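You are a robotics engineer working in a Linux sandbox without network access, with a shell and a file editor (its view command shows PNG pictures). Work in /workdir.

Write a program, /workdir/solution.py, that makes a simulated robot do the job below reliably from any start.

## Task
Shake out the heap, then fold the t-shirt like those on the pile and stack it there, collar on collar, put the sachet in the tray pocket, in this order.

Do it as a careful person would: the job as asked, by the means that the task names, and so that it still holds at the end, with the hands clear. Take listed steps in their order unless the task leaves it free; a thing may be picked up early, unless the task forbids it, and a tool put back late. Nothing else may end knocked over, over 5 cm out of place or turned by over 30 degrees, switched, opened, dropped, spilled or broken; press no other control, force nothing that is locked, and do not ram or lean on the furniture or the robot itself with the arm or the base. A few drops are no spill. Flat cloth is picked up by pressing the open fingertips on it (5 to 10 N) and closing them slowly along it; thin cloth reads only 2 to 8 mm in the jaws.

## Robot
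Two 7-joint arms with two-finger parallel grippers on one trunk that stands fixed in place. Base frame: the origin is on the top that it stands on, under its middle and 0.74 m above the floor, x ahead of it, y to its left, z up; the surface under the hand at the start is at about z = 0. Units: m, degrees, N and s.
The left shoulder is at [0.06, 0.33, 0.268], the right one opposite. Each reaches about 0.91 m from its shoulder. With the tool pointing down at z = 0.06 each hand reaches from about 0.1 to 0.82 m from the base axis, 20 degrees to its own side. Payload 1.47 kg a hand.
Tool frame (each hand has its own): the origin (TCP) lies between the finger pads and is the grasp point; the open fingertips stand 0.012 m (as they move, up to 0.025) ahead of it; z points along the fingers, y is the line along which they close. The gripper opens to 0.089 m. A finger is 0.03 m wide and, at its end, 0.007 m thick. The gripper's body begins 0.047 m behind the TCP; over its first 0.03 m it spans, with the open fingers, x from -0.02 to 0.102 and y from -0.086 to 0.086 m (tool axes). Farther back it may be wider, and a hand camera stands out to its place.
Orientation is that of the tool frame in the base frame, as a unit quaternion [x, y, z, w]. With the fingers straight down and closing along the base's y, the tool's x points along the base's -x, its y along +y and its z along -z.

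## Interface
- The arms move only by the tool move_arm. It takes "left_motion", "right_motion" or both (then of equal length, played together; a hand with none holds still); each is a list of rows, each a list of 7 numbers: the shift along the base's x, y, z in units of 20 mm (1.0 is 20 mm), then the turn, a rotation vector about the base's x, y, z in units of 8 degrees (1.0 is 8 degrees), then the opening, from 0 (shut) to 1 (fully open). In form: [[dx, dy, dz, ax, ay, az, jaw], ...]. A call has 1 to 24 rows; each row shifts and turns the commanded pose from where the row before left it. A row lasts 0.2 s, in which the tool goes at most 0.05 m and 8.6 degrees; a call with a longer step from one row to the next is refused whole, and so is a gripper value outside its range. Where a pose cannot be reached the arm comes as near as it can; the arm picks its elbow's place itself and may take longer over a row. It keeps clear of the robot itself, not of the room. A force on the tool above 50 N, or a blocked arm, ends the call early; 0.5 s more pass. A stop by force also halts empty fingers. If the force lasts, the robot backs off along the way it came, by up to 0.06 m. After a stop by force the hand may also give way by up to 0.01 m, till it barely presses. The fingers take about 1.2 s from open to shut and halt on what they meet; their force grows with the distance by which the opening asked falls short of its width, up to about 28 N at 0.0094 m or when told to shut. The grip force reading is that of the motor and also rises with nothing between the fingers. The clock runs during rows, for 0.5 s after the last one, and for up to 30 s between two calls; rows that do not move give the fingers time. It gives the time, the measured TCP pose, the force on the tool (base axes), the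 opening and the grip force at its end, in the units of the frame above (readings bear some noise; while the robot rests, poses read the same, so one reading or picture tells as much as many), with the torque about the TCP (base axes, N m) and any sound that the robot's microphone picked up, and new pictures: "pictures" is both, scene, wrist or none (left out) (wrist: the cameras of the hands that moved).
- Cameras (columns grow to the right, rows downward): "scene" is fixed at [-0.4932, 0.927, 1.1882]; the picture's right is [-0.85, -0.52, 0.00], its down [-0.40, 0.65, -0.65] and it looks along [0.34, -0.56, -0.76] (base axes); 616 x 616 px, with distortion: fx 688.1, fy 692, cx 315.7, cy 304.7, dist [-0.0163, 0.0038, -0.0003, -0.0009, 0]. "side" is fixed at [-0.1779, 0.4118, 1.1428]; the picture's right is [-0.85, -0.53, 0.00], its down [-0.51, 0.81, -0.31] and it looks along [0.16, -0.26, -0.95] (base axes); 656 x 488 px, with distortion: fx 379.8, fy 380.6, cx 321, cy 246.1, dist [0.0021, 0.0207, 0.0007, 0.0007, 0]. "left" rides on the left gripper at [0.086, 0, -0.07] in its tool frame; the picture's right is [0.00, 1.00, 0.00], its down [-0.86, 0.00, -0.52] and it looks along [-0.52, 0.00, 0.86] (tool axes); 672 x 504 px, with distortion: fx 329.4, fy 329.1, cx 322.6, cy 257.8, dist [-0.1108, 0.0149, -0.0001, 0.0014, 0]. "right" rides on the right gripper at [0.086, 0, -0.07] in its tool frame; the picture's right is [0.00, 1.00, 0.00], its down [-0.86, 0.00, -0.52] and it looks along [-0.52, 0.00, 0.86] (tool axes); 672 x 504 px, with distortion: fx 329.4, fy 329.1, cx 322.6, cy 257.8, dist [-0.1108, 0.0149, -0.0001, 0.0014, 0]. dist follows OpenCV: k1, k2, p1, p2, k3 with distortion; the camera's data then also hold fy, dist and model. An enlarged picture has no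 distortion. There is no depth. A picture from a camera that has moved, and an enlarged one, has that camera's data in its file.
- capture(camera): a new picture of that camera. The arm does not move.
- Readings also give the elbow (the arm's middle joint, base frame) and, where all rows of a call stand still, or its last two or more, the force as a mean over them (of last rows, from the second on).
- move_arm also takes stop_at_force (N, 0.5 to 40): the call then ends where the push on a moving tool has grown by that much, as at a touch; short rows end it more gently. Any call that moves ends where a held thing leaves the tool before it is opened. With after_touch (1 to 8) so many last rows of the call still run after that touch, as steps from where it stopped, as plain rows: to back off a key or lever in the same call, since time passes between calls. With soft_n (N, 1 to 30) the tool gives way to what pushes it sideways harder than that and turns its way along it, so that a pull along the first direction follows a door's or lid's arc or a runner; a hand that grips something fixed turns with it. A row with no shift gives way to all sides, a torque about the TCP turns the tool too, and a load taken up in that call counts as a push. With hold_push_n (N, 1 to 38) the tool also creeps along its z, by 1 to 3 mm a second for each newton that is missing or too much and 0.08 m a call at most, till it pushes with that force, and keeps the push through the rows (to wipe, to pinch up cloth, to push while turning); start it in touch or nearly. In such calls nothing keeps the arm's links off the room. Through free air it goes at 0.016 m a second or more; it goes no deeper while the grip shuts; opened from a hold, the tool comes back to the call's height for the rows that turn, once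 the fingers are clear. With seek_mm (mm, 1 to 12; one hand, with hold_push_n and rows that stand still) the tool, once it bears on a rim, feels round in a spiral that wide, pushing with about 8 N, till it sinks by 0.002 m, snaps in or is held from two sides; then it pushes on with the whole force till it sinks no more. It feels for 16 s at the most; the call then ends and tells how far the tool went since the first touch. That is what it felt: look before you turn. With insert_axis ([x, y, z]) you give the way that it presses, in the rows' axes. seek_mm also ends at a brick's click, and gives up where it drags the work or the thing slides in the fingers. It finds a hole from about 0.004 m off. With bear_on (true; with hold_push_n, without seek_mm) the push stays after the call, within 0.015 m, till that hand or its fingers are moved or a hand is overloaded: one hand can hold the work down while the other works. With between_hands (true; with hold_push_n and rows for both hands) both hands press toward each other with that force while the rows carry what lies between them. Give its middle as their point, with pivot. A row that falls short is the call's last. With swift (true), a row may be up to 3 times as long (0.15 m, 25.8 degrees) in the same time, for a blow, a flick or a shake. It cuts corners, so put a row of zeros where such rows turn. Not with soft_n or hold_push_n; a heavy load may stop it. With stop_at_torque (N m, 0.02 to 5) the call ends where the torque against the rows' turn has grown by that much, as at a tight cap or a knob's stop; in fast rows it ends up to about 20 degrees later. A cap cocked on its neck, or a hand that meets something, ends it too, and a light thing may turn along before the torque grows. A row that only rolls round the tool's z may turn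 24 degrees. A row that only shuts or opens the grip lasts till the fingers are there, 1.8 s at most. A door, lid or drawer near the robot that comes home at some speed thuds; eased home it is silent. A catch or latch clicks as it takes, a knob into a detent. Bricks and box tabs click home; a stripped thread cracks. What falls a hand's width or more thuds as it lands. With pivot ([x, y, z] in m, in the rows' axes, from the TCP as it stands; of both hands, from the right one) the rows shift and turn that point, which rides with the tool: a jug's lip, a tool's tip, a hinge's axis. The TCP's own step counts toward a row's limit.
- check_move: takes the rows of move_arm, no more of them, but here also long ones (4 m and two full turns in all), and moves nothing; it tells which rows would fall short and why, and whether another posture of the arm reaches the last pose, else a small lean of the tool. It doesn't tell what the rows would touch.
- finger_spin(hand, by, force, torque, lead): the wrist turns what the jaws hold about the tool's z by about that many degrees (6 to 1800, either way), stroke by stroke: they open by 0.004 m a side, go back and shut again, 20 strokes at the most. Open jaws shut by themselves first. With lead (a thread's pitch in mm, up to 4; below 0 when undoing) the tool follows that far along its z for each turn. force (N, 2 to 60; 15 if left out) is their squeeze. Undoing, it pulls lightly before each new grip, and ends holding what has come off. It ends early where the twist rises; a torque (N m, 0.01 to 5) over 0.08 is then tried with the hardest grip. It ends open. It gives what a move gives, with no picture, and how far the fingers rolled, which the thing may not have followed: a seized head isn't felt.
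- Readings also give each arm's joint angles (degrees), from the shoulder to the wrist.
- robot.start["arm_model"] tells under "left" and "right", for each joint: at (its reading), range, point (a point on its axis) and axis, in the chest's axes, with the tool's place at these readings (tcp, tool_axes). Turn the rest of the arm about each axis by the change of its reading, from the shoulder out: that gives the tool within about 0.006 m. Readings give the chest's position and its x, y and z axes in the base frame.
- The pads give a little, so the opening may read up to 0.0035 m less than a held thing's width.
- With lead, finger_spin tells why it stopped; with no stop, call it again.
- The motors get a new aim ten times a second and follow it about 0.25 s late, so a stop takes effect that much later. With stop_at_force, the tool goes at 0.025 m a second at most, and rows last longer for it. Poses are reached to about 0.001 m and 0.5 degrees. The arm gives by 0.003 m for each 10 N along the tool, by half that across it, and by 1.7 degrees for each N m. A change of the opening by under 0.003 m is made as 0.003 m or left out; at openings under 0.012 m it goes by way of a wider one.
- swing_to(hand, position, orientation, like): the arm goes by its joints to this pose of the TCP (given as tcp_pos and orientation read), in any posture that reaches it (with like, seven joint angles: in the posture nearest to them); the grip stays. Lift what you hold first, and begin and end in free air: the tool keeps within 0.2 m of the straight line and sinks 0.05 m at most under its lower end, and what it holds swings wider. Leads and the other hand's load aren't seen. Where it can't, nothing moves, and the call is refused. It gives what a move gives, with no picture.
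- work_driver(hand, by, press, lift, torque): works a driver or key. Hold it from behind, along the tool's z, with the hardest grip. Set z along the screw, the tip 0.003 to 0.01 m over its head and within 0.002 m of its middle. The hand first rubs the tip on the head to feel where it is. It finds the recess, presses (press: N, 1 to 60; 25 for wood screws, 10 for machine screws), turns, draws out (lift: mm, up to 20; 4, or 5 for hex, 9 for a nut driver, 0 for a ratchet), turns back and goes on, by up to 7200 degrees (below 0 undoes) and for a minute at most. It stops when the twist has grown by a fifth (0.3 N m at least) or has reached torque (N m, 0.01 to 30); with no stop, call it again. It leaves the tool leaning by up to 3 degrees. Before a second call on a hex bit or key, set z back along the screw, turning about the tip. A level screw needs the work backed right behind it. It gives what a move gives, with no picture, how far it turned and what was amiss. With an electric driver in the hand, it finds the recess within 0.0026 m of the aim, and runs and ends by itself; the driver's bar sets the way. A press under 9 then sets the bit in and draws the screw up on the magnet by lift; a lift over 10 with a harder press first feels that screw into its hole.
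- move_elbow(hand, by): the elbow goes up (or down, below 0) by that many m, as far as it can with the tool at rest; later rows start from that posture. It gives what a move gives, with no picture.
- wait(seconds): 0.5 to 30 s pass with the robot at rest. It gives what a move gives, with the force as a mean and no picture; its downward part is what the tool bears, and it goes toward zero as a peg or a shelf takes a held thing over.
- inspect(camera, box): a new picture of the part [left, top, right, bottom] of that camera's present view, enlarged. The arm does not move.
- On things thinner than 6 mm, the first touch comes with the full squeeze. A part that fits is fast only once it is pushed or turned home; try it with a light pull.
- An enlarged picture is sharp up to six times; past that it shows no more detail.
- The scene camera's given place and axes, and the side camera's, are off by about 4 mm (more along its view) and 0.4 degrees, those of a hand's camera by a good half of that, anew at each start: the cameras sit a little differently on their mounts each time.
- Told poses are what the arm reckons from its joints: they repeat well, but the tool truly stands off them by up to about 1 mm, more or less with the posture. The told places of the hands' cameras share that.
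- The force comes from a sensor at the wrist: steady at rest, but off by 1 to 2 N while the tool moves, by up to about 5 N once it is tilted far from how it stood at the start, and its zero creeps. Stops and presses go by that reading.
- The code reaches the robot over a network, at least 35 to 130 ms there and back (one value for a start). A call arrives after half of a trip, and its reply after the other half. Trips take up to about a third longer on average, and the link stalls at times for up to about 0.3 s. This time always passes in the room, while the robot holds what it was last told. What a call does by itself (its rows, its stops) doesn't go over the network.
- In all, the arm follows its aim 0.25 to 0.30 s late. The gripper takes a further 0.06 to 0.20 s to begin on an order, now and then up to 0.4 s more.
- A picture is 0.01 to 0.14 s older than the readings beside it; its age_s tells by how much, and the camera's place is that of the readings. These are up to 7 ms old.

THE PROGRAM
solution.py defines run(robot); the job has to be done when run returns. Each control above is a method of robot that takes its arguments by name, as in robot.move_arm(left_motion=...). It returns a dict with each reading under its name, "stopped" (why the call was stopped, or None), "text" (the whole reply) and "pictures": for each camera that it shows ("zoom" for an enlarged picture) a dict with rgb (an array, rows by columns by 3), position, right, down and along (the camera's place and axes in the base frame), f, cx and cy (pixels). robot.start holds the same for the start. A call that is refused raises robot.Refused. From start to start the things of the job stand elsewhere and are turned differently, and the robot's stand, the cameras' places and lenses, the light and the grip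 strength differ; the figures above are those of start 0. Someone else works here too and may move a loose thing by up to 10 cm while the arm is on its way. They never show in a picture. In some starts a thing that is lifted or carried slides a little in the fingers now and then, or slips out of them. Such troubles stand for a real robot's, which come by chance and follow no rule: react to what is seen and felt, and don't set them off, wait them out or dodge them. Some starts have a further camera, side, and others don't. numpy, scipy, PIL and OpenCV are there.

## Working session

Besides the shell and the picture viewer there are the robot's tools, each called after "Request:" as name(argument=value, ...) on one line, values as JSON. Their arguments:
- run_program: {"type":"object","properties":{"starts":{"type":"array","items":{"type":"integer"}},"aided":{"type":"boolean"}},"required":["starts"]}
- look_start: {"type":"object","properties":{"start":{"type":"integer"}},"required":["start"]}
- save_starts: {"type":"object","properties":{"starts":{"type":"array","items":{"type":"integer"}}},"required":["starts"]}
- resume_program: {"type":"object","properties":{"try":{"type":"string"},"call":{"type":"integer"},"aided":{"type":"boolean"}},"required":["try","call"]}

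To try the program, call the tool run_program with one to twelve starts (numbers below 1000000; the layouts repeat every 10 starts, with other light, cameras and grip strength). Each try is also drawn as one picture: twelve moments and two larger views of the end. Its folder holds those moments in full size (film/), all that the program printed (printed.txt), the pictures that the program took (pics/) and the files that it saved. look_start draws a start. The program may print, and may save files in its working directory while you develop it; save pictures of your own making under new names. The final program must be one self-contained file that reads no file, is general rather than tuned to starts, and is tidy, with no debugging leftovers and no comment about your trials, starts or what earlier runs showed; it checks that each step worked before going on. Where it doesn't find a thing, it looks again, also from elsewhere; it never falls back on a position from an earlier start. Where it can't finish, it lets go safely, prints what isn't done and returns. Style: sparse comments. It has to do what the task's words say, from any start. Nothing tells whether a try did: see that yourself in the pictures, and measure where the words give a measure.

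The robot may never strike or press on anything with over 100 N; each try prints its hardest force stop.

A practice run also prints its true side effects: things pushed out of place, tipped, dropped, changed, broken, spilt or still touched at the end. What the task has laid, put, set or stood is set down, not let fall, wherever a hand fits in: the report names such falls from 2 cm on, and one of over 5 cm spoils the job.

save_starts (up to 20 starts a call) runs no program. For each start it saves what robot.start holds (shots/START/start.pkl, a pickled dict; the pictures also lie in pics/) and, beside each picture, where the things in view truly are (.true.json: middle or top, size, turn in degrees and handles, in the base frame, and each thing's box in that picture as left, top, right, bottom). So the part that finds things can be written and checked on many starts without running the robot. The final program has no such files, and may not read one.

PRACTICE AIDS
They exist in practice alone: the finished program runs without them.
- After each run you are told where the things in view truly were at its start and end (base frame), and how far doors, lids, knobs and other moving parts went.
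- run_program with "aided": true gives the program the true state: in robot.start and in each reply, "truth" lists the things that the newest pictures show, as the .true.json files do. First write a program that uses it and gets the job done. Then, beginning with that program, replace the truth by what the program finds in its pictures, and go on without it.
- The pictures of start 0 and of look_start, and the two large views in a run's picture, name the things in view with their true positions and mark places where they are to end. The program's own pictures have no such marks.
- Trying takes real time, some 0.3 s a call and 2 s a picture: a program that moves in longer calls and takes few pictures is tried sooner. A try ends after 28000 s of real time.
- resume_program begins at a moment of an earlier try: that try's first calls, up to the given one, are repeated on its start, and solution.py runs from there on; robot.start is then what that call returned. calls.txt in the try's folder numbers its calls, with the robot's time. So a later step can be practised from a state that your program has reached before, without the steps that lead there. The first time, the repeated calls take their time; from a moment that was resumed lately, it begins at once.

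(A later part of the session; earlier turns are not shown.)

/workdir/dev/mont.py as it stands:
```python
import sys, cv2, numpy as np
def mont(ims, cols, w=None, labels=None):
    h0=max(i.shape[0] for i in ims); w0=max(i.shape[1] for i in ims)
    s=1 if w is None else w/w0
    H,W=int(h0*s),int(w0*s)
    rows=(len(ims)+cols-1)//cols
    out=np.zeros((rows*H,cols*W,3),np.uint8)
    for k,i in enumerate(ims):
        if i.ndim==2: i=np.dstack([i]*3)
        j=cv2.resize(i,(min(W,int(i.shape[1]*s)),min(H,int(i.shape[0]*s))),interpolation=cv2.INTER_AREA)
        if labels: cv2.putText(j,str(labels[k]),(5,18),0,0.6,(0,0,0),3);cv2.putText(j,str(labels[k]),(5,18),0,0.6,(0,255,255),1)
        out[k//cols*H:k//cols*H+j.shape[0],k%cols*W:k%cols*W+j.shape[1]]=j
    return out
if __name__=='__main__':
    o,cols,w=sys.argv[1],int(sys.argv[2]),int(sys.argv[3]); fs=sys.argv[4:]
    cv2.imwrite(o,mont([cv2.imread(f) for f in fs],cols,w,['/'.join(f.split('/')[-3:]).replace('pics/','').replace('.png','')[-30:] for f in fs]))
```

```bash
cd /workdir && cat dev/parts/c_job.py
```

```text
# ---------------------------------------------------------------- the job

MIDDLE = 0.03
CLEARING = np.array([0.42, MIDDLE])
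INSET = 0.045


def nearer_hand(at):
    return 'left' if at[1] > 0 else 'right'


class Job:
    def __init__(self, robot):
        self.arms = Arms(robot)
        self.pile = None
        self.shaken = False

    def overview(self):
        self.arms.place({hand: self.arms.viewpoint([0.34, MIDDLE + 0.13 * side, 0], 0.52) for hand, side in SIDE.items()})
        return [self.arms.picture(hand) for hand in SIDE]

    def see_shirt(self, z=0.004, pics=None):
        plan = Plan(pics or self.overview(), Frame((0, 0)), (0.07, 0.76), (-0.5, 0.56), z)
        mask = plan.garment((abs(self.pile.frame.local(plan.xy)) > 0.16).any(-1))
        if mask is None:
            raise Failed('the t-shirt is not in sight')
        return plan, mask

    def see_pile(self, near):
        for _ in range(3):
            pics = [self.arms.look('left', [*near, 0.04], 0.38, 180, 8)]
            pile = find_folded(pics, near, 0.04, 0)
            if pile is None:
                return None
            near, off = pile.frame.origin, np.linalg.norm(pile.frame.origin - near)
            if off < 0.04:
                break
        pics.append(self.arms.look('left', [*near, 0.04], 0.36, 180, 35))
        z = level(pics, pile.frame, (0.09, 0.07), np.arange(0.01, 0.13, 0.002))
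        pile = find_folded(pics[:1], near, z - 0.006, 0)
        show('pile', pile.plan, pile.mask, [pile.frame(0)], [(pile.frame(-0.1), pile.frame(0.1))], vars(pile))  #dbg
        pile.z = z + 0.006
        return pile if pile.fill > 0.85 else None

    def survey(self):
        self.arms.wall = min(find_wall(self.overview()), 0.72)
        log('wall', self.arms.wall)  #dbg
        for near in ((0.17, 0.55), (0.35, 0.65), (0.2, 0.75), (0.42, 0.42)):
            self.pile = self.see_pile(np.array(near))
            if self.pile:
                return
        raise Failed('no pile of folded shirts is in sight')

    def floor(self, at, margin=0.0):
        """The height of what lies at a place, or within the margin of it."""
        a, b = self.pile.frame.local(at[:2])
        if abs(a) < self.pile.length / 2 + margin and abs(b) < self.pile.width / 2 + margin:
            return self.pile.z
        return 0.008 if -0.21 - margin < a < 0.14 + margin and abs(b) < 0.125 + margin else 0.0

    def carry(self, hand, to, yaw=None, pitch=0.0):
        """Takes a held thing round the arm's base to above a place, low over what lies between."""
        arms = self.arms
        here = arms.position(hand)
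        first, last = arms.polar(hand, here), arms.polar(hand, to, yaw)
        if yaw is None:
            last[2] = first[2]
        path = []
        for share in np.linspace(0, 1, 2 + int(np.linalg.norm(to - here[:2]) / 0.04)):
            bearing, distance, twist = first + share * (last - first)
            at = arms.chains[hand].points[0, :2] + distance * unit(bearing)
            path.append(([*at, max(self.floor(at, 0.09) + 0.052, here[2] * (1 - share))], tool(bearing + twist, pitch)))
        arms.go({hand: path}, speed=0.2)

    def set_down(self, hand, floor):
        """Lowers what the hand holds until it rests on something; gives the hand's height over the floor."""
        arms = self.arms
        x, y, z = arms.position(hand)
        arms.go({hand: [([x, y, min(z, floor + 0.052)],)]}, speed=0.1)
        arms.go({hand: [([x, y, floor + 0.015],)]}, speed=0.012, stop_at_force=2.5)
        return arms.position(hand)[2] - floor

    def let_go(self):
        """Sets down what is held, in the clear middle of the table, and lifts the hands."""
        arms = self.arms
        held = [hand for hand in SIDE if arms.holds(hand)]
        try:
            if len(held) == 2:
                arms.go({hand: [([*arms.position(hand)[:2], 0.045],)] for hand in held})
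            elif held:
                self.open_up([OTHER[held[0]]])
                arms.park(OTHER[held[0]])
                self.carry(held[0], CLEARING)
                self.set_down(held[0], 0)
        except Failed as failure:
            print('Letting go where the hands are:', failure)
        self.open_up(SIDE)

    def open_up(self, hands):
        arms = self.arms
        arms.go({hand: [(None, None, max(arms.jaw[hand], arms.width(hand) + 0.02))] for hand in hands})
        arms.rise(hands, max(self.floor(arms.position(hand), 0.15) for hand in hands) if self.pile else 0)

    # ------------------------------------------------------------ shaking out

    def lift_and_shake(self, yaws):
        """Hangs the gripped shirt between the hands, shakes it, and gives the hands' distance when it is taut."""
        arms = self.arms
        left, right = arms.position('left')[:2], arms.position('right')[:2]
        span, turn = np.linalg.norm(left - right), wrap(heading(left - right), 90)
        paths = {hand: [] for hand in SIDE}
        for hand, side in SIDE.items():
            bearing, _, twist = arms.polar(hand, arms.position(hand))
            for share, height in ((0.1, 0.1), (0.4, 0.22), (0.7, 0.3), (0.9, 0.37), (1, 0.5)):
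                middle = (1 - share) * (left + right) / 2 + share * np.array([0.26, MIDDLE])
                at = middle + side * span / 2 * unit(turn + share * (90 - turn))
                paths[hand].append(([*at, height], tool((1 - share) * (bearing + twist) + share * yaws[hand])))
        arms.go(paths)
        arms.check_hold(SIDE)

        def stretch():
            self.sweep(yaws, 0.62, [(0.26, 0.5)], speed=0.05, stop_at_force=3)
            return arms.position('left')[1] - arms.position('right')[1]

        self.sweep(yaws, stretch() - 0.04, [(0.26, 0.5)])
        arms.play({hand: [[0, 0, dz, 0, 0, 0, 0] for dz in (-0.09, 0.09) * 2] for hand in SIDE}, swift=True)
        self.shaken = True
        return stretch() - 0.012

    def sweep(self, yaws, span, path, **options):
        """Moves both hands side by side through places (x, z)."""
        self.arms.go({hand: [([x, MIDDLE + side * span / 2, z], tool(yaws[hand])) for x, z in path]
                      for hand, side in SIDE.items()}, **options)
        self.arms.check_hold(SIDE)

    def spread_by_ends(self, plan, mask, hem):
        """Spreads the shirt from two ends that stick out; tells whether it shows two that the hands can take."""
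        arms = self.arms
        if plan.area(mask) < 0.05:
            x, y = plan.xy[mask].mean(0)
            plan, mask = self.see_shirt(0.012, [arms.look(nearer_hand((x, y)), [min(x, 0.36), max(y - 0.03, -0.28), 0], 0.5)])
            tabs = sorted(find_tabs(plan, mask), key=lambda tab: -tab.size)[:3]
            pairs = sorted(permutations(tabs, 2), key=lambda pair: pair[1].at[1] - pair[0].at[1])
        else:
            # What trailed last hung lowest and is a true corner; its neighbours lie a hem's length from it.
            tabs = find_tabs(plan, mask)
            corner = min(tabs, default=None, key=lambda tab: np.linalg.norm(tab.at - hem.frame(0, hem.span / 2)) if hem else tab.at[0])
            pairs = [pair for pair in permutations(tabs, 2) if any(tab is corner for tab in pair)
                     and not (hem and all(hem.frame.local(tab.at)[0] > -0.06 for tab in pair))]
            pairs.sort(key=lambda pair: abs(np.linalg.norm(pair[0].at - pair[1].at) - 1.7 * self.pile.width)
                       + 0.01 * max(arms.polar(hand, tab.at)[1] for hand, tab in zip(SIDE, pair)))
        for left, right in pairs:
            if np.linalg.norm(left.at - right.at) > 0.14 and left.at[1] > right.at[1] - 0.1 and all(
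                    0.23 < arms.polar(hand, tab.at)[1] < 0.715 for hand, tab in zip(SIDE, (left, right))):
                break
        else:
            return False
        show('ends', plan, mask, [t.at for t in tabs], [(t.at - 0.0225 * unit(t.out), t.at + 0.0225 * unit(t.out)) for t in (left, right)], [vars(left), vars(right)])  #dbg
        yaw = wrap(right.out + 90, 180, 180)
        arms.pinch({'right': (right.at, right.out + 180, max(yaw, 190) if right.at[1] < -0.3 else yaw),
                    'left': (left.at, left.out + 180, wrap(left.out + 90, 200, 180))}, keep=0)
        yaws, end = {'left': 180, 'right': 180}, arms.wall - 0.145
        span = self.lift_and_shake(yaws)
        log('span', span)  #dbg
        self.sweep(yaws, span, [(end - 0.435, 0.47), (end - 0.395, 0.41), (end - 0.285, 0.29), (end - 0.035, 0.055), (end, 0.036)])
        self.open_up(SIDE)
        return True

    def spread_by_hem(self, hem, turn):
        """Lifts the shirt by its hem and lays it on its chest, so fast that the sleeves have no time to droop under it."""
        arms = self.arms
        flip = np.sign(np.cos(np.radians(hem.frame.turn - turn)))
        grips, yaws = {}, {}
        for hand, side in SIDE.items():
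            at = hem.frame(-0.012, flip * side * (hem.span / 2 - 0.018))
            twist = OUTSIDE[hand] + turn - arms.polar(hand, at)[0]
            yaws[hand] = OUTSIDE[hand if 12 < twist < 348 else OTHER[hand]]
            grips[hand] = at, hem.frame.turn + 180, yaws[hand] + turn
        arms.pinch(grips, keep=0)
        span, end = self.lift_and_shake(yaws), arms.wall - 0.137
        log('span', span)  #dbg
        self.sweep(yaws, span, [(0.15, 0.47)])
        self.sweep(yaws, span, [(0.27, 0.40), (0.39, 0.32), (end - 0.095, 0.21), (end - 0.05, 0.08)], speed=0.745, swift=True)
        self.sweep(yaws, span, [(end, 0.036)])
        arms.release({hand: [0.042, 0, -0.004] for hand in SIDE}, 0.012)

    def drag_out(self, plan, mask):
        """Draws the shirt out by one end, toward the middle of the table."""
        ends = [(tab, hand) for tab in find_tabs(plan, mask) for hand in SIDE if 0.24 < self.arms.polar(hand, tab.at)[1] < 0.68]
        if not ends:
            raise Failed('the t-shirt is out of reach')
        tab, hand = min(ends, key=lambda end: self.arms.polar(end[1], end[0].at)[1] - 50 * end[0].size)
        self.arms.park(OTHER[hand])
        self.arms.pinch({hand: (tab.at, tab.out + 180, wrap(tab.out + 90, self.arms.polar(hand, tab.at)[0] + 180, 180))}, keep=0)
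        self.carry(hand, CLEARING)
        self.arms.go({hand: [([0.34, MIDDLE, 0.25],), ([0.25, MIDDLE, 0.47],), ([0.27, MIDDLE, 0.3],), ([0.54, MIDDLE, 0.045],)]})
        self.open_up([hand])

    def lies_flat(self, plan, mask, hem, sleeves_out):
        """The shirt's outline, if it lies spread in the middle with the hem away from the robot."""
        if abs(wrap(hem.frame.turn)) > 12:
            return None
        flat = outline(plan, mask, square_up(plan.xy[mask], hem.frame.turn, 0.55, 0.95))
        sides = np.array([flat.side(flat.hem - np.arange(0.02, 0.24, 0.01), sign) for sign in (1, -1)])
        shoulders = [flat.end(sign * 0.12, -1) - flat.neck for sign in (1, -1)]
        sleeves = [flat.side(flat.hem - np.arange(0.25, 0.38, 0.01), sign).max() for sign in (1, -1)]
        x, y = flat.frame(flat.hem)
        log('flat', dict(turn=flat.frame.turn, mid=flat.frame(flat.hem), length=flat.hem - flat.neck, lo=sides.min(1), hi=sides.max(1), shoulders=shoulders, sleeves=sleeves, area=plan.area(mask)))  #dbg
        good = (flat.hem - flat.neck > 1.86 * self.pile.length and np.ptp(sides) < 0.025 and max(shoulders) < 0.065
                and 0.06 < self.arms.wall - x < 0.14 and abs(y - MIDDLE) < 0.06
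                and min(sleeves) > (1.4 if sleeves_out else 1.1) * sides.mean())
        return flat if good else None

    def shake_out(self):
        lays, stuck = 0, False
        for _ in range(14):
            plan, mask = self.see_shirt()
            hem = find_hem(plan, mask, 1.75 * self.pile.width)
            face_up = plan.area(mask & (plan.score(motif) > 0)) > 0.0003
            show('spread', plan, mask, find_corners(plan, mask), [(hem.frame(0, -hem.span / 2), hem.frame(0, hem.span / 2))] if hem else [], [face_up, hem and vars(hem)])  #dbg
            flat = self.shaken and hem and not face_up and self.lies_flat(plan, mask, hem, lays < 3)
            if flat:
                return flat
            turn = hem and wrap(hem.frame.turn + 180 * face_up)
            try:
                if hem and abs(turn) < 105 and lays % 5 < 4 and not stuck:
                    lays += 1
                    self.spread_by_hem(hem, turn)
                    continue
                lays += lays % 5 == 4
                if stuck or not self.spread_by_ends(plan, mask, hem):
                    self.drag_out(plan, mask)
                stuck = False
            except Failed as failure:
                print('Shaking out again:', failure)
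                log('FAILED', failure)  #dbg
                stuck = True
                self.let_go()
        raise Failed('the t-shirt could not be spread flat')

    # ------------------------------------------------------------ folding

    def fold_side(self, shirt, sign):
        """Turns one side and its sleeve over the back."""
        arms, frame, half = self.arms, shirt.frame, self.pile.width / 2 + 0.002
        far, near = ('left', 'right') if sign > 0 else ('right', 'left')
        upper = shirt.points[shirt.points[:, 0] < shirt.hem - 0.24] * [1, sign]
        tip = np.percentile(upper[:, 1], 99.9)
        inner = {far: (shirt.hem - 0.025, shirt.side(shirt.hem - 0.025, sign) - 0.032),
                 near: (upper[upper[:, 1] > tip - 0.025, 0].mean(), tip - 0.036)}
        inward = frame.turn - sign * 90
        log('side', sign, inner)  #dbg
        arms.pinch({hand: (frame(a, sign * (v + 0.0225)), inward, frame.turn) for hand, (a, v) in inner.items()}, swivel={far: 30})
        paths = {}
        for hand, (a, v) in inner.items():
            start, end = sign * frame.local(arms.position(hand)[:2])[1], 2 * half + 0.01 - v
            paths[hand] = [([*frame(a, sign * (start + end + (start - end) * np.cos(t)) / 2),
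                             0.028 + 0.75 * (v - half) * np.sin(t) + 0.017 * t / np.pi], tool(frame.turn))
                           for t in np.linspace(0, np.pi, 7)[1:]]
        arms.go(paths, speed=0.15)
        arms.check_hold(paths)
        log('wads', [arms.width(hand) for hand in paths])  #dbg
        arms.release({hand: [*0.045 * unit(inward), -0.005] for hand in paths}, 0.016)
        shirt = outline(*self.see_shirt(0.008), frame)
        edge = shirt.side(np.linspace(shirt.hem - 0.02, shirt.neck + 0.07, 8), sign)
        show('side', shirt.plan, shirt.mask, [], [(frame(-0.25, sign * half), frame(0.25, sign * half))], edge - half)  #dbg
        if abs(edge - half).max() > 0.025:
            raise Failed('a side fold is not straight')
        return shirt

    def fold_across(self, strip):
        """Turns the collar half over the hem half."""
        arms = self.arms
        strip = outline(strip.plan, strip.mask, square_up(strip.plan.xy[strip.mask], strip.frame.turn, 0.15, 0.95))
        frame, inner = strip.frame, strip.neck + 0.057
        offset = self.pile.width / 2 - 0.024
        log('across', frame.turn, frame(strip.hem), frame(strip.neck))  #dbg
        arms.pinch({hand: (frame(inner - 0.0275, side * offset), frame.turn, OUTSIDE[hand] + frame.turn)
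                    for hand, side in SIDE.items()}, 0.055)
        end = inner + 2 * self.pile.length - 0.11
        paths = {}
        for hand, side in SIDE.items():
            start = frame.local(arms.position(hand)[:2])[0]
            paths[hand] = [([*frame((start + end + (start - end) * np.cos(t)) / 2, side * offset),
                             0.028 + 0.12 * np.sin(t) + 0.035 * t / np.pi], tool(OUTSIDE[hand] + frame.turn, 0, side * 10 * t / np.pi))
                           for t in np.linspace(0, np.pi, 9)[1:]]
        arms.go(paths, speed=0.15)
        arms.check_hold(SIDE)
        log('wads', [arms.width(hand) for hand in paths])  #dbg
        arms.release({hand: [*0.05 * unit(frame.turn), -0.005] for hand in SIDE}, 0.017, 0.03)
        packet = find_folded(self.overview(), frame(strip.hem - 0.1), 0.015, frame.turn)
        show('packet', packet.plan, packet.mask, [packet.frame(0)], [(packet.frame(-0.1), packet.frame(0.1))], vars(packet))  #dbg
        return packet

    # ------------------------------------------------------------ stacking

    def stack(self, packet):
        """Tows the folded shirt by its fold, like a trailer, round to the pile's front and up onto it."""
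        arms, pile = self.arms, self.pile
        trail = 0.165
        arms.park('right')
        arms.pinch({'left': (packet.frame(-packet.length / 2 + 0.0105), packet.frame.turn, packet.frame.turn + 270)}, keep=0.3, floor=0.002)
        start = arms.position('left')[:2] + trail * unit(packet.frame.turn)
        goal = pile.frame(0.325)
        pull = 0.9 * np.linalg.norm(goal - start)
        axle = CubicHermiteSpline([0, 1], [start, goal], [-pull * unit(packet.frame.turn), -pull * unit(pile.frame.turn)])
        path = []
        for t in (1 - np.cos(np.linspace(0, np.pi, 25)[1:])) / 2:
            way = wrap(heading(axle(t, 1)), 150)
            path.append(([*axle(t) + trail * unit(way), 0.04], tool(way + 90)))
        arms.go({'left': path}, speed=0.2)
        arms.check_hold(['left'])
        front = pile.length / 2
        steps = [(front + 0.04, 0.065), (front - 0.01, 0.075), (-front + 0.055, 0.075), (-front + 0.03, 0.055), (-front + 0.025, 0.042)]
        arms.go({'left': [([*pile.frame(a), pile.z + z], tool(pile.frame.turn + 270)) for a, z in steps]}, speed=0.12)
        arms.check_hold(['left'])
        self.open_up(['left'])
        top = self.see_pile(pile.frame.origin)
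        log('stacked', top and (pile.frame.local(top.frame.origin), top.frame.turn - pile.frame.turn, top.z))  #dbg
        self.pile = top or pile

    def put_shirt(self):
        for _ in range(4):
            try:
                shirt = self.shake_out()
                for sign in (-1, 1):
                    shirt = self.fold_side(shirt, sign)
                return self.stack(self.fold_across(shirt))
            except Failed as failure:
                print('Folding again:', failure)
                log('FAILED', failure)  #dbg
                self.let_go()
        raise Failed('the t-shirt could not be folded and stacked')

    # ------------------------------------------------------------ the sachet

    def see_pocket(self):
        """The pocket, and a picture from straight above it."""
        for _ in range(2):
            frame = self.pile.frame
            pic = self.arms.look('left', [*frame(-self.pile.length / 2 - 0.05, 0.02), 0], 0.36, frame.turn)
            pocket = find_pocket(pic, self.pile, 0.026)
            if pocket: show('pocket', pocket.plan, pocket.mask, [pocket.frame(0), pocket.frame(INSET)], [], vars(pocket))  #dbg
            if pocket and pocket.length > 0.1 and pocket.depth > 0.05:
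                return pocket, pic
            self.survey()
        raise Failed('the tray pocket is not in sight')

    def see_sachet(self, near):
        for at in (near, CLEARING, (0.14, -0.12), (0.42, -0.22), (0.14, 0.14), (0.42, 0.35), (0.2, 0.6), (0.42, 0.7)):
            hand = nearer_hand(at)
            pic = self.arms.look(hand, [*at, 0], 0.42, 180, 25 if at[0] < 0.25 else 0)
            sachet = self.spot_sachet(pic)
            if sachet:
                return sachet
        raise Failed('the sachet is not in sight')

    def spot_sachet(self, pic):
        for floor in (self.pile.z, 0.008, 0.0):
            sachet = find_sachet(pic, floor + 0.012)
            if sachet and (self.floor(sachet.at) == floor or floor == 0):
                show('sachet', sachet.plan, sachet.mask, [sachet.at], [(sachet.at, sachet.at + 0.035 * unit(sachet.turn))], vars(sachet))  #dbg
                return sachet
        return None

    @staticmethod
    def grip_pose(sachet, across, pitch, back=0.0):
        """The pose whose fingertips flank the sachet just over its floor, or stand back from there along the fingers."""
        orientation = tool(sachet.turn + across, pitch)
        height = (0.009 if across % 180 else 0.013) + 0.015 * abs(np.sin(np.radians(pitch)))
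        return [*sachet.at, sachet.z - 0.001] - orientation.apply([0, 0, height + back]), orientation

    def reach_for(self, sachet):
        """Brings a hand over the sachet: if it can, the left one, closing along its length as the pocket needs."""
        arms, hand = self.arms, nearer_hand(sachet.at + [0, 0.05])
        ways = [(h, across, pitch) for h in (hand, OTHER[hand]) for pitch in (0, 12, -12, -24) for across in (90, 270, 0, 180)]
        for hand, across, pitch in ways:
            poses = [self.grip_pose(sachet, across, pitch, back) for back in (0.1, 0)]
            if 15 < arms.polar(hand, sachet.at, sachet.turn + across)[2] < 345 and all(arms.reaches(hand, *pose) for pose in poses):
                try:
                    arms.park(OTHER[hand])
                    arms.place({hand: self.grip_pose(sachet, across, pitch, 0.14)})
                    if arms.can_go(hand, poses):
                        return hand, across, pitch
                except Failed:
                    continue
        raise Failed('the sachet is out of reach')

    def take(self, sachet):
        arms = self.arms
        hand, across, pitch = self.reach_for(sachet)
        log('take', hand, across, pitch)  #dbg
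        for back in (0.1, 0.05, 0.05, 0.05):
            arms.go({hand: [self.grip_pose(sachet, across, pitch, back)]})
            seen = find_sachet(arms.picture(hand), sachet.z)
            log('hover', seen and vars(seen))  #dbg
            if not seen or np.linalg.norm(seen.at - sachet.at) > 0.04:
                raise Failed('the sachet has moved')
            seen.turn = wrap(seen.turn, sachet.turn, 180)
            sachet, off = seen, np.linalg.norm(seen.at - sachet.at) + 0.0005 * abs(seen.turn - sachet.turn)
            if back < 0.1 and off < 0.005:
                break
        arms.go({hand: [self.grip_pose(sachet, across, pitch, 0.032)]}, speed=0.1)
        if arms.go({hand: [self.grip_pose(sachet, across, pitch)]}, speed=0.025, stop_at_force=4):
            raise Failed('a finger came down on something')
        size = sachet.length if across % 180 else sachet.width
        arms.go({hand: [(None, None, size - 0.015)]})
        log('grip', arms.width(hand), size)  #dbg
        arms.check_hold([hand])
        return hand, across, pitch

    def lay_in(self, pocket):
        """Sets the sachet in the left hand down in the pocket, as near its middle as the arm reaches well."""
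        arms = self.arms
        b = next((b for b in np.arange(0, pocket.length / 2 - 0.06, 0.01) if arms.polar('left', pocket.frame(INSET, b))[1] > 0.26), 0.05)
        self.carry('left', pocket.frame(INSET, b), pocket.frame.turn)
        arms.check_hold(['left'])
        seen = find_pocket(arms.picture('left'), self.pile, 0.026)
        if seen: show('pocket2', seen.plan, seen.mask, [seen.frame(0), pocket.frame(0)], [], vars(seen))  #dbg
        if seen and seen.length > 0.8 * pocket.length and abs(seen.frame.local(pocket.frame(0, b))[0]) > 0.008:
            raise Failed('the tray has moved')
        height = self.set_down('left', 0.008)
        log('height', height)  #dbg
        if height > 0.034:
            raise Failed('the sachet does not sink into the pocket')

    def put_sachet(self):
        near = np.array([0.14, -0.12])
        for _ in range(10):
            try:
                pocket, pic = self.see_pocket()
                sachet = self.spot_sachet(pic) or self.see_sachet(near)
                corners = pocket.frame.local(Frame(sachet.at, sachet.turn)(
                    np.array([1, 1, -1, -1]) * sachet.length / 2, np.array([1, -1, 1, -1]) * sachet.width / 2))
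                if (abs(corners - [INSET, 0]) < [INSET - 0.005, pocket.length / 2 - 0.005]).all():
                    log('in pocket', pocket.frame.local(sachet.at), wrap(sachet.turn - pocket.frame.turn, 90, 180))  #dbg
                    return
                near = sachet.at
                hand, across, pitch = self.take(sachet)
                if hand == 'left' and across % 180 and pitch == 0:
                    self.lay_in(pocket)
                else:
                    self.carry(hand, CLEARING, pitch=pitch)
                    self.arms.check_hold([hand])
                    self.set_down(hand, 0)
                    near = CLEARING
                self.open_up([hand])
            except Failed as failure:
                print('Taking the sachet again:', failure)
                log('FAILED', failure)  #dbg
                self.let_go()
        raise Failed('the sachet could not be put in the pocket')


def run(robot):
    job = Job(robot)
    steps = [('finding the pile', job.survey), ('folding and stacking the t-shirt', job.put_shirt),
             ('putting the sachet in the pocket', job.put_sachet)]
    for k, (_, step) in enumerate(steps):
        try:
            step()
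        except Failed as failure:
            print(f'Not done: {", ".join(name for name, _ in steps[k:])} ({failure}).')
            return
    print('Done.')
```

```bash
cd /workdir && cat dev/parts/dbg.py dev/build.py dev/dm.py dev/tp.py dev/ends.py; ls dev; ls runs | tail -30
```

```text
import time, pickle, warnings
warnings.simplefilter('ignore')
np.set_printoptions(precision=3, suppress=True, linewidth=200)
COUNT = [0, 0]
def fmt(x):
    if isinstance(x, dict): return '{' + ', '.join(f'{k}: {fmt(v)}' for k, v in x.items() if k not in ('plan', 'mask', 'points', 'side', 'end')) + '}'
    if isinstance(x, (list, tuple)): return '[' + ', '.join(map(fmt, x)) + ']'
    if isinstance(x, (float, np.floating)): return f'{x:.3f}'
    if isinstance(x, Frame): return f'F({x.origin} {x.turn:.1f})'
    return str(x)
def log(*a, name='log.txt'):
    for n in {name, 'trace.txt'}:
        with open(n, 'a') as f: print(f'@{COUNT[0]}', *map(fmt, a), file=f)
def trace(name, k, r, dt):
    COUNT[0] += 1
    msg = f"{name} t={r.get('t')} real={dt:.1f}" + (f" STOP={r['stopped'][:110]}" if r.get('stopped') else '') + (r['text'][:150] if name == 'check_move' else '')
    for h in ('left', 'right'):
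        if 'left_tcp_pos' in r and (h + '_motion' in k or k.get('hand') == h):
            msg += f"\n     {h[0]} {r[h+'_tcp_pos']} w={r[h+'_gripper_width']} g={r[h+'_grip_force']} F={r[h+'_ft_force']} q={[round(q) for q in r[h+'_joint angles']]}"
    if r.get('sound'): msg += f" SOUND {r['sound']}"
    log(msg, name='trace.txt')
    if name == 'capture':
        for t in r.get('truth', []):
            if 'own_corners' in t: log('   TRUTH', {k: v for k, v in t.items() if k not in ('name', 'box')}, name='trace.txt')
def show(name, plan, mask=None, pts=(), lines=(), note=''):
    COUNT[1] += 1
    rgb = np.nanmean([np.where(s, r, np.nan) for r, s in plan.views], 0)
    im = np.ascontiguousarray(np.nan_to_num(np.moveaxis(rgb, 0, -1))[:, :, ::-1].clip(0, 255).astype(np.uint8))
    if mask is not None: cv2.drawContours(im, cv2.findContours(mask.astype(np.uint8), cv2.RETR_EXTERNAL, cv2.CHAIN_APPROX_NONE)[0], -1, (0, 255, 255), 1)
    px = lambda p: tuple(int(round(x)) for x in ((plan.frame.local(p) - [plan.a[0], plan.b[0]]) / plan.step)[::-1])
    for p in pts: cv2.circle(im, px(p), 4, (0, 0, 255), -1)
    for p, q in lines: cv2.line(im, px(p), px(q), (0, 255, 0), 1)
    if mask is not None and mask.any():
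        i, j = np.nonzero(mask); m = 45
        im = im[max(i.min() - m, 0):i.max() + m, max(j.min() - m, 0):j.max() + m]
    cv2.imwrite(f'd{COUNT[1]:02d}_{name}.jpg', im[::-1, ::-1])
    log(f'd{COUNT[1]:02d}', name, note)
import sys,re
P='/workdir/dev/parts/'
a,b,c,d=(open(P+f).read() for f in ('a_vision.py','b_arms.py','c_job.py','dbg.py'))
mode=sys.argv[1]
if mode=='final':
    s=''.join(l for l in (a+b+c).splitlines(True) if not l.rstrip().endswith('#dbg'))
else:
    s=a+'\n'+d+b+c
    if len(sys.argv)>2: s+='\n\n'+open(sys.argv[2]).read()
compile(s,'s','exec')
open('/workdir/solution.py','w').write(s); print(len(s.splitlines()),'lines')
import sys,glob,os,re,cv2
sys.path.insert(0,'/workdir/dev')
from mont import mont
pre,pat,cols,w=sys.argv[1],sys.argv[2],int(sys.argv[3]),int(sys.argv[4])
fs=[f for d in sorted(glob.glob('/workdir/runs/'+pre+'*')) for f in sorted(glob.glob(d+'/d*.jpg')) if re.search(pat,os.path.basename(f))]
cv2.imwrite('/workdir/view/a.jpg',mont([cv2.imread(f) for f in fs],cols,w,[f.split('/')[-2].split('start')[1]+' '+os.path.basename(f)[1:-4] for f in fs]))
print(len(fs))
import sys,glob,json
sys.path.insert(0,'/workdir/dev')
from geo import load; from mont import mont
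exec(open('/workdir/dev/parts/a_vision.py').read())
def draw(plan,mask=None,pts=(),lines=(),k=None):
    rgb=np.nanmean([np.where(s,r,np.nan) for r,s in plan.views],0) if k is None else plan.views[k][0]
    im=np.ascontiguousarray(np.nan_to_num(np.moveaxis(rgb,0,-1))[:,:,::-1].clip(0,255).astype(np.uint8))
    if mask is not None: cv2.drawContours(im,cv2.findContours(mask.astype(np.uint8),cv2.RETR_EXTERNAL,cv2.CHAIN_APPROX_NONE)[0],-1,(0,255,255),1)
    px=lambda p: tuple(int(round(x)) for x in ((plan.frame.local(p)-[plan.a[0],plan.b[0]])/plan.step)[::-1])
    for p in pts: cv2.circle(im,px(p),3,(0,0,255),-1)
    for p,q in lines: cv2.line(im,px(p),px(q),(0,255,0),1)
    return np.ascontiguousarray(im[::-1,::-1])
def pics(k): return [load(f) for f in sorted(glob.glob(f'/workdir/runs/016_start{k}/pics/*.png')) if '000_' not in f]
import cv2,glob,sys,os,re
sys.path.insert(0,'dev')
from mont import mont
import numpy as np
def pad(f):
    im=cv2.imread(f); c=np.zeros((560,620,3),np.uint8); im=im[:560,:620]; c[:im.shape[0],:im.shape[1]]=im; return c
ims=[];lab=[]
for d in sorted(glob.glob('runs/'+sys.argv[1]+'*')):
    L=open(d+'/log.txt').read().splitlines()
    for i,l in enumerate(L):
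        m=re.match(r'@(\d+) (d\d+) ends',l)
        if m and int(m[1])>20 and i+2<len(L) and 'span' in L[i+1] and re.match(r'@\d+ d\d+ spread',L[i+2]):
            n=L[i+2].split()[1]
            ims+=[pad(f'{d}/{m[2]}_ends.jpg'),pad(f'{d}/{n}_spread.jpg')]; lab+=[d[-2:]+m[2],L[i+1].split()[-1]]
a,b=int(sys.argv[2]),int(sys.argv[3]); print(len(ims)//2)
cv2.imwrite('view/a.jpg',mont(ims[2*a:2*b],10,195,lab[2*a:2*b]))
base.py
build.py
dm.py
ends.py
exp.py
geo.py
kin.py
mk.sh
mont.py
or.py
parts
parts_v1
sh.py
t1.py
tow.py
tp.py
truth0.json
truth1.json
truth2.json
truth3.json
truth4.json
truth5.json
truth6.json
truth7.json
truth8.json
truth9.json
018_start40
018_start41
018_start42
018_start43
018_start44
018_start45
018_start46
018_start47
018_start48
018_start49
019_start50
019_start51
019_start52
019_start53
019_start54
019_start55
019_start56
019_start57
019_start58
019_start59
020_start60
020_start61
020_start62
020_start63
020_start64
020_start65
020_start66
020_start67
020_start68
020_start69
```

View /workdir/start0/pics/000_scene.png

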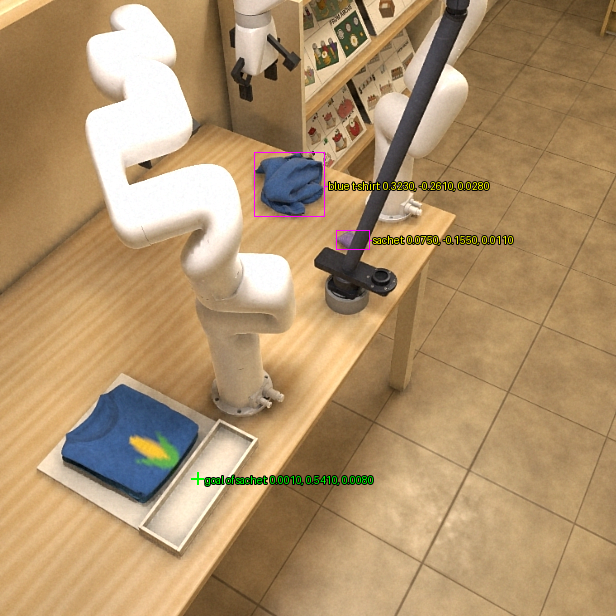

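```bash
cd /workdir && ls runs/020_start64 runs/020_start64/film; cat runs/020_start64/log.txt | cut -c1-260; cat runs/020_start64/printed.txt | tail -30
```

```text
runs/020_start64:
calls.txt
d01_pile.jpg
d02_spread.jpg
d03_ends.jpg
d04_spread.jpg
d05_spread.jpg
d06_spread.jpg
d07_spread.jpg
d08_spread.jpg
d09_side.jpg
d10_side.jpg
d11_packet.jpg
d12_pile.jpg
d13_pocket.jpg
d14_sachet.jpg
d15_pocket.jpg
d16_sachet.jpg
d17_pocket2.jpg
d18_pocket.jpg
d19_sachet.jpg
film
film.png
log.txt
pics
printed.txt
solution.py
trace.txt

runs/020_start64/film:
00_0s.png
01_27s.png
02_56s.png
03_84s.png
04_102s.png
05_133s.png
06_158s.png
07_201s.png
08_237s.png
09_298s.png
10_355s.png
11_418s.png
@4 wall 0.698
@8 d01 pile {frame: F([0.151 0.581] 4.8), width: 0.179, length: 0.226, z: 0.036, fill: 0.948, out: 0.003, motif: [-0.071  0.002]}
@11 d02 spread [False, None]
@13 d03 ends [{at: [ 0.272 -0.091], out: 141.048, size: 0.001}, {at: [ 0.35  -0.258], out: -79.478, size: 0.001}]
@22 span 0.468
@29 d04 spread [True, {frame: F([0.308 0.026] -178.0), span: 0.316, score: 0.836}]
@40 span 0.294
@50 d05 spread [False, {frame: F([0.609 0.032] -0.9), span: 0.320, score: 0.858}]
@50 flat {turn: 0.630, mid: [0.611 0.028], length: 0.415, lo: [0.148 0.15 ], hi: [0.187 0.181], shoulders: [0.041, 0.039], sleeves: [0.228, 0.221], area: 0.132}
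@59 span 0.296
@69 d06 spread [False, {frame: F([0.633 0.028] -0.4), span: 0.297, score: 0.858}]
@69 flat {turn: 2.273, mid: [0.625 0.029], length: 0.429, lo: [0.155 0.154], hi: [0.196 0.16 ], shoulders: [0.043, 0.037], sleeves: [0.244, 0.180], area: 0.138}
@78 span 0.271
@88 d07 spread [False, {frame: F([0.63  0.032] 0.8), span: 0.303, score: 0.837}]
@88 flat {turn: 1.992, mid: [0.618 0.032], length: 0.422, lo: [0.158 0.155], hi: [0.202 0.163], shoulders: [0.036, 0.032], sleeves: [0.249, 0.192], area: 0.142}
@97 span 0.279
@107 d08 spread [False, {frame: F([0.622 0.037] 3.7), span: 0.312, score: 0.901}]
@107 flat {turn: 3.840, mid: [0.616 0.035], length: 0.426, lo: [0.159 0.158], hi: [0.162 0.162], shoulders: [0.038, 0.033], sleeves: [0.204, 0.191], area: 0.137}
@107 side -1 {right: [0.181, 0.127], left: [-0.097, 0.153]}
@112 wads [0.003, 0.004]
@119 d09 side [-0.01  -0.004 -0.004 -0.004 -0.004 -0.004 -0.004 -0.003]
@119 side 1 {left: [0.184, 0.127], right: [-0.114, 0.162]}
@124 wads [0.003, 0.004]
@131 d10 side [-0.021 -0.018 -0.015 -0.011 -0.011 -0.01  -0.011 -0.009]
@131 across 2.659 [0.622 0.025] [0.194 0.005]
@136 wads [0.007, 0.006]
@143 d11 packet {frame: F([0.566 0.025] -1.6), width: 0.173, length: 0.226, z: 0.015, fill: 0.934, out: 0.004, motif: [-0.064  0.006]}
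@156 d12 pile {frame: F([0.155 0.589] 6.8), width: 0.181, length: 0.219, z: 0.066, fill: 0.951, out: 0.005, motif: [-0.072  0.005]}
@156 stacked [[0.005 0.008], 2.030, 0.078]
@158 d13 pocket {frame: F([-0.062  0.568] 2.8), length: 0.248, depth: 0.100}
@160 d14 sachet {at: [ 0.113 -0.164], turn: 26.565, z: 0.012, length: 0.068, width: 0.044, whole: True}
@163 take right 90 -24
@165 hover {at: [ 0.109 -0.164], turn: 26.565, z: 0.012, length: 0.069, width: 0.044, whole: True}
@167 hover {at: [ 0.109 -0.164], turn: 26.565, z: 0.012, length: 0.069, width: 0.044, whole: True}
@170 grip 0.070 0.069
@177 d15 pocket {frame: F([-0.062  0.568] 2.7), length: 0.249, depth: 0.100}
@177 refused swing_to left [0.383, 0.030, 0.315] it found no way there; nothing moved
@180 d16 sachet {at: [0.422 0.028], turn: -3.691, z: 0.012, length: 0.069, width: 0.044, whole: True}
@182 take left 90 0
@184 hover {at: [0.422 0.024], turn: -3.752, z: 0.012, length: 0.067, width: 0.044, whole: True}
@186 hover {at: [0.422 0.024], turn: -3.814, z: 0.012, length: 0.067, width: 0.045, whole: True}
@189 grip 0.070 0.067
@192 d17 pocket2 {frame: F([-0.066  0.658] 3.7), length: 0.061, depth: 0.029}
@194 height 0.022
@198 d18 pocket {frame: F([-0.061  0.569] 2.5), length: 0.248, depth: 0.100}
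@198 d19 sachet {at: [-0.017  0.579], turn: 91.941, z: 0.020, length: 0.068, width: 0.044, whole: True}
@198 in pocket [0.045 0.008] 89.416
Done.
```

```bash
cd /workdir && python - <<'E'
import cv2,glob,sys
sys.path.insert(0,'dev')
from mont import mont
ims=[];lab=[]
for k in (64,65,69):
    d=f'runs/020_start{k}'
    fs=sorted(glob.glob(d+'/d*_packet.jpg'))[-1:]+sorted(glob.glob(d+'/d*_pile.jpg'))[:1]+sorted(glob.glob(d+'/d*_pile.jpg'))[-1:]+sorted(glob.glob(d+'/d*_pocket.jpg'))[-1:]
    for f in fs: ims.append(cv2.imread(f)); lab.append(f[-22:])
cv2.imwrite('view/a.jpg',mont(ims,4,380,lab))
E
ls runs/020_start64/pics | tail -8; grep -h "stacked\|packet" runs/020_start6[459]/log.txt | cut -c1-200
```

```text
221_left.json
221_left.png
224_left.json
224_left.png
230_left.json
230_left.png
237_left.json
237_left.png
@143 d11 packet {frame: F([0.566 0.025] -1.6), width: 0.173, length: 0.226, z: 0.015, fill: 0.934, out: 0.004, motif: [-0.064  0.006]}
@156 stacked [[0.005 0.008], 2.030, 0.078]
@929 d86 packet {frame: F([0.536 0.035] 3.9), width: 0.188, length: 0.226, z: 0.015, fill: 0.945, out: 0.003, motif: [-0.064 -0.006]}
@942 stacked [[0.007 0.003], 1.472, 0.074]
@496 d46 packet {frame: F([0.571 0.032] -1.6), width: 0.182, length: 0.227, z: 0.015, fill: 0.917, out: 0.002, motif: [-0.069 -0.003]}
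@509 stacked [[0.004 0.006], 0.111, 0.082]
```

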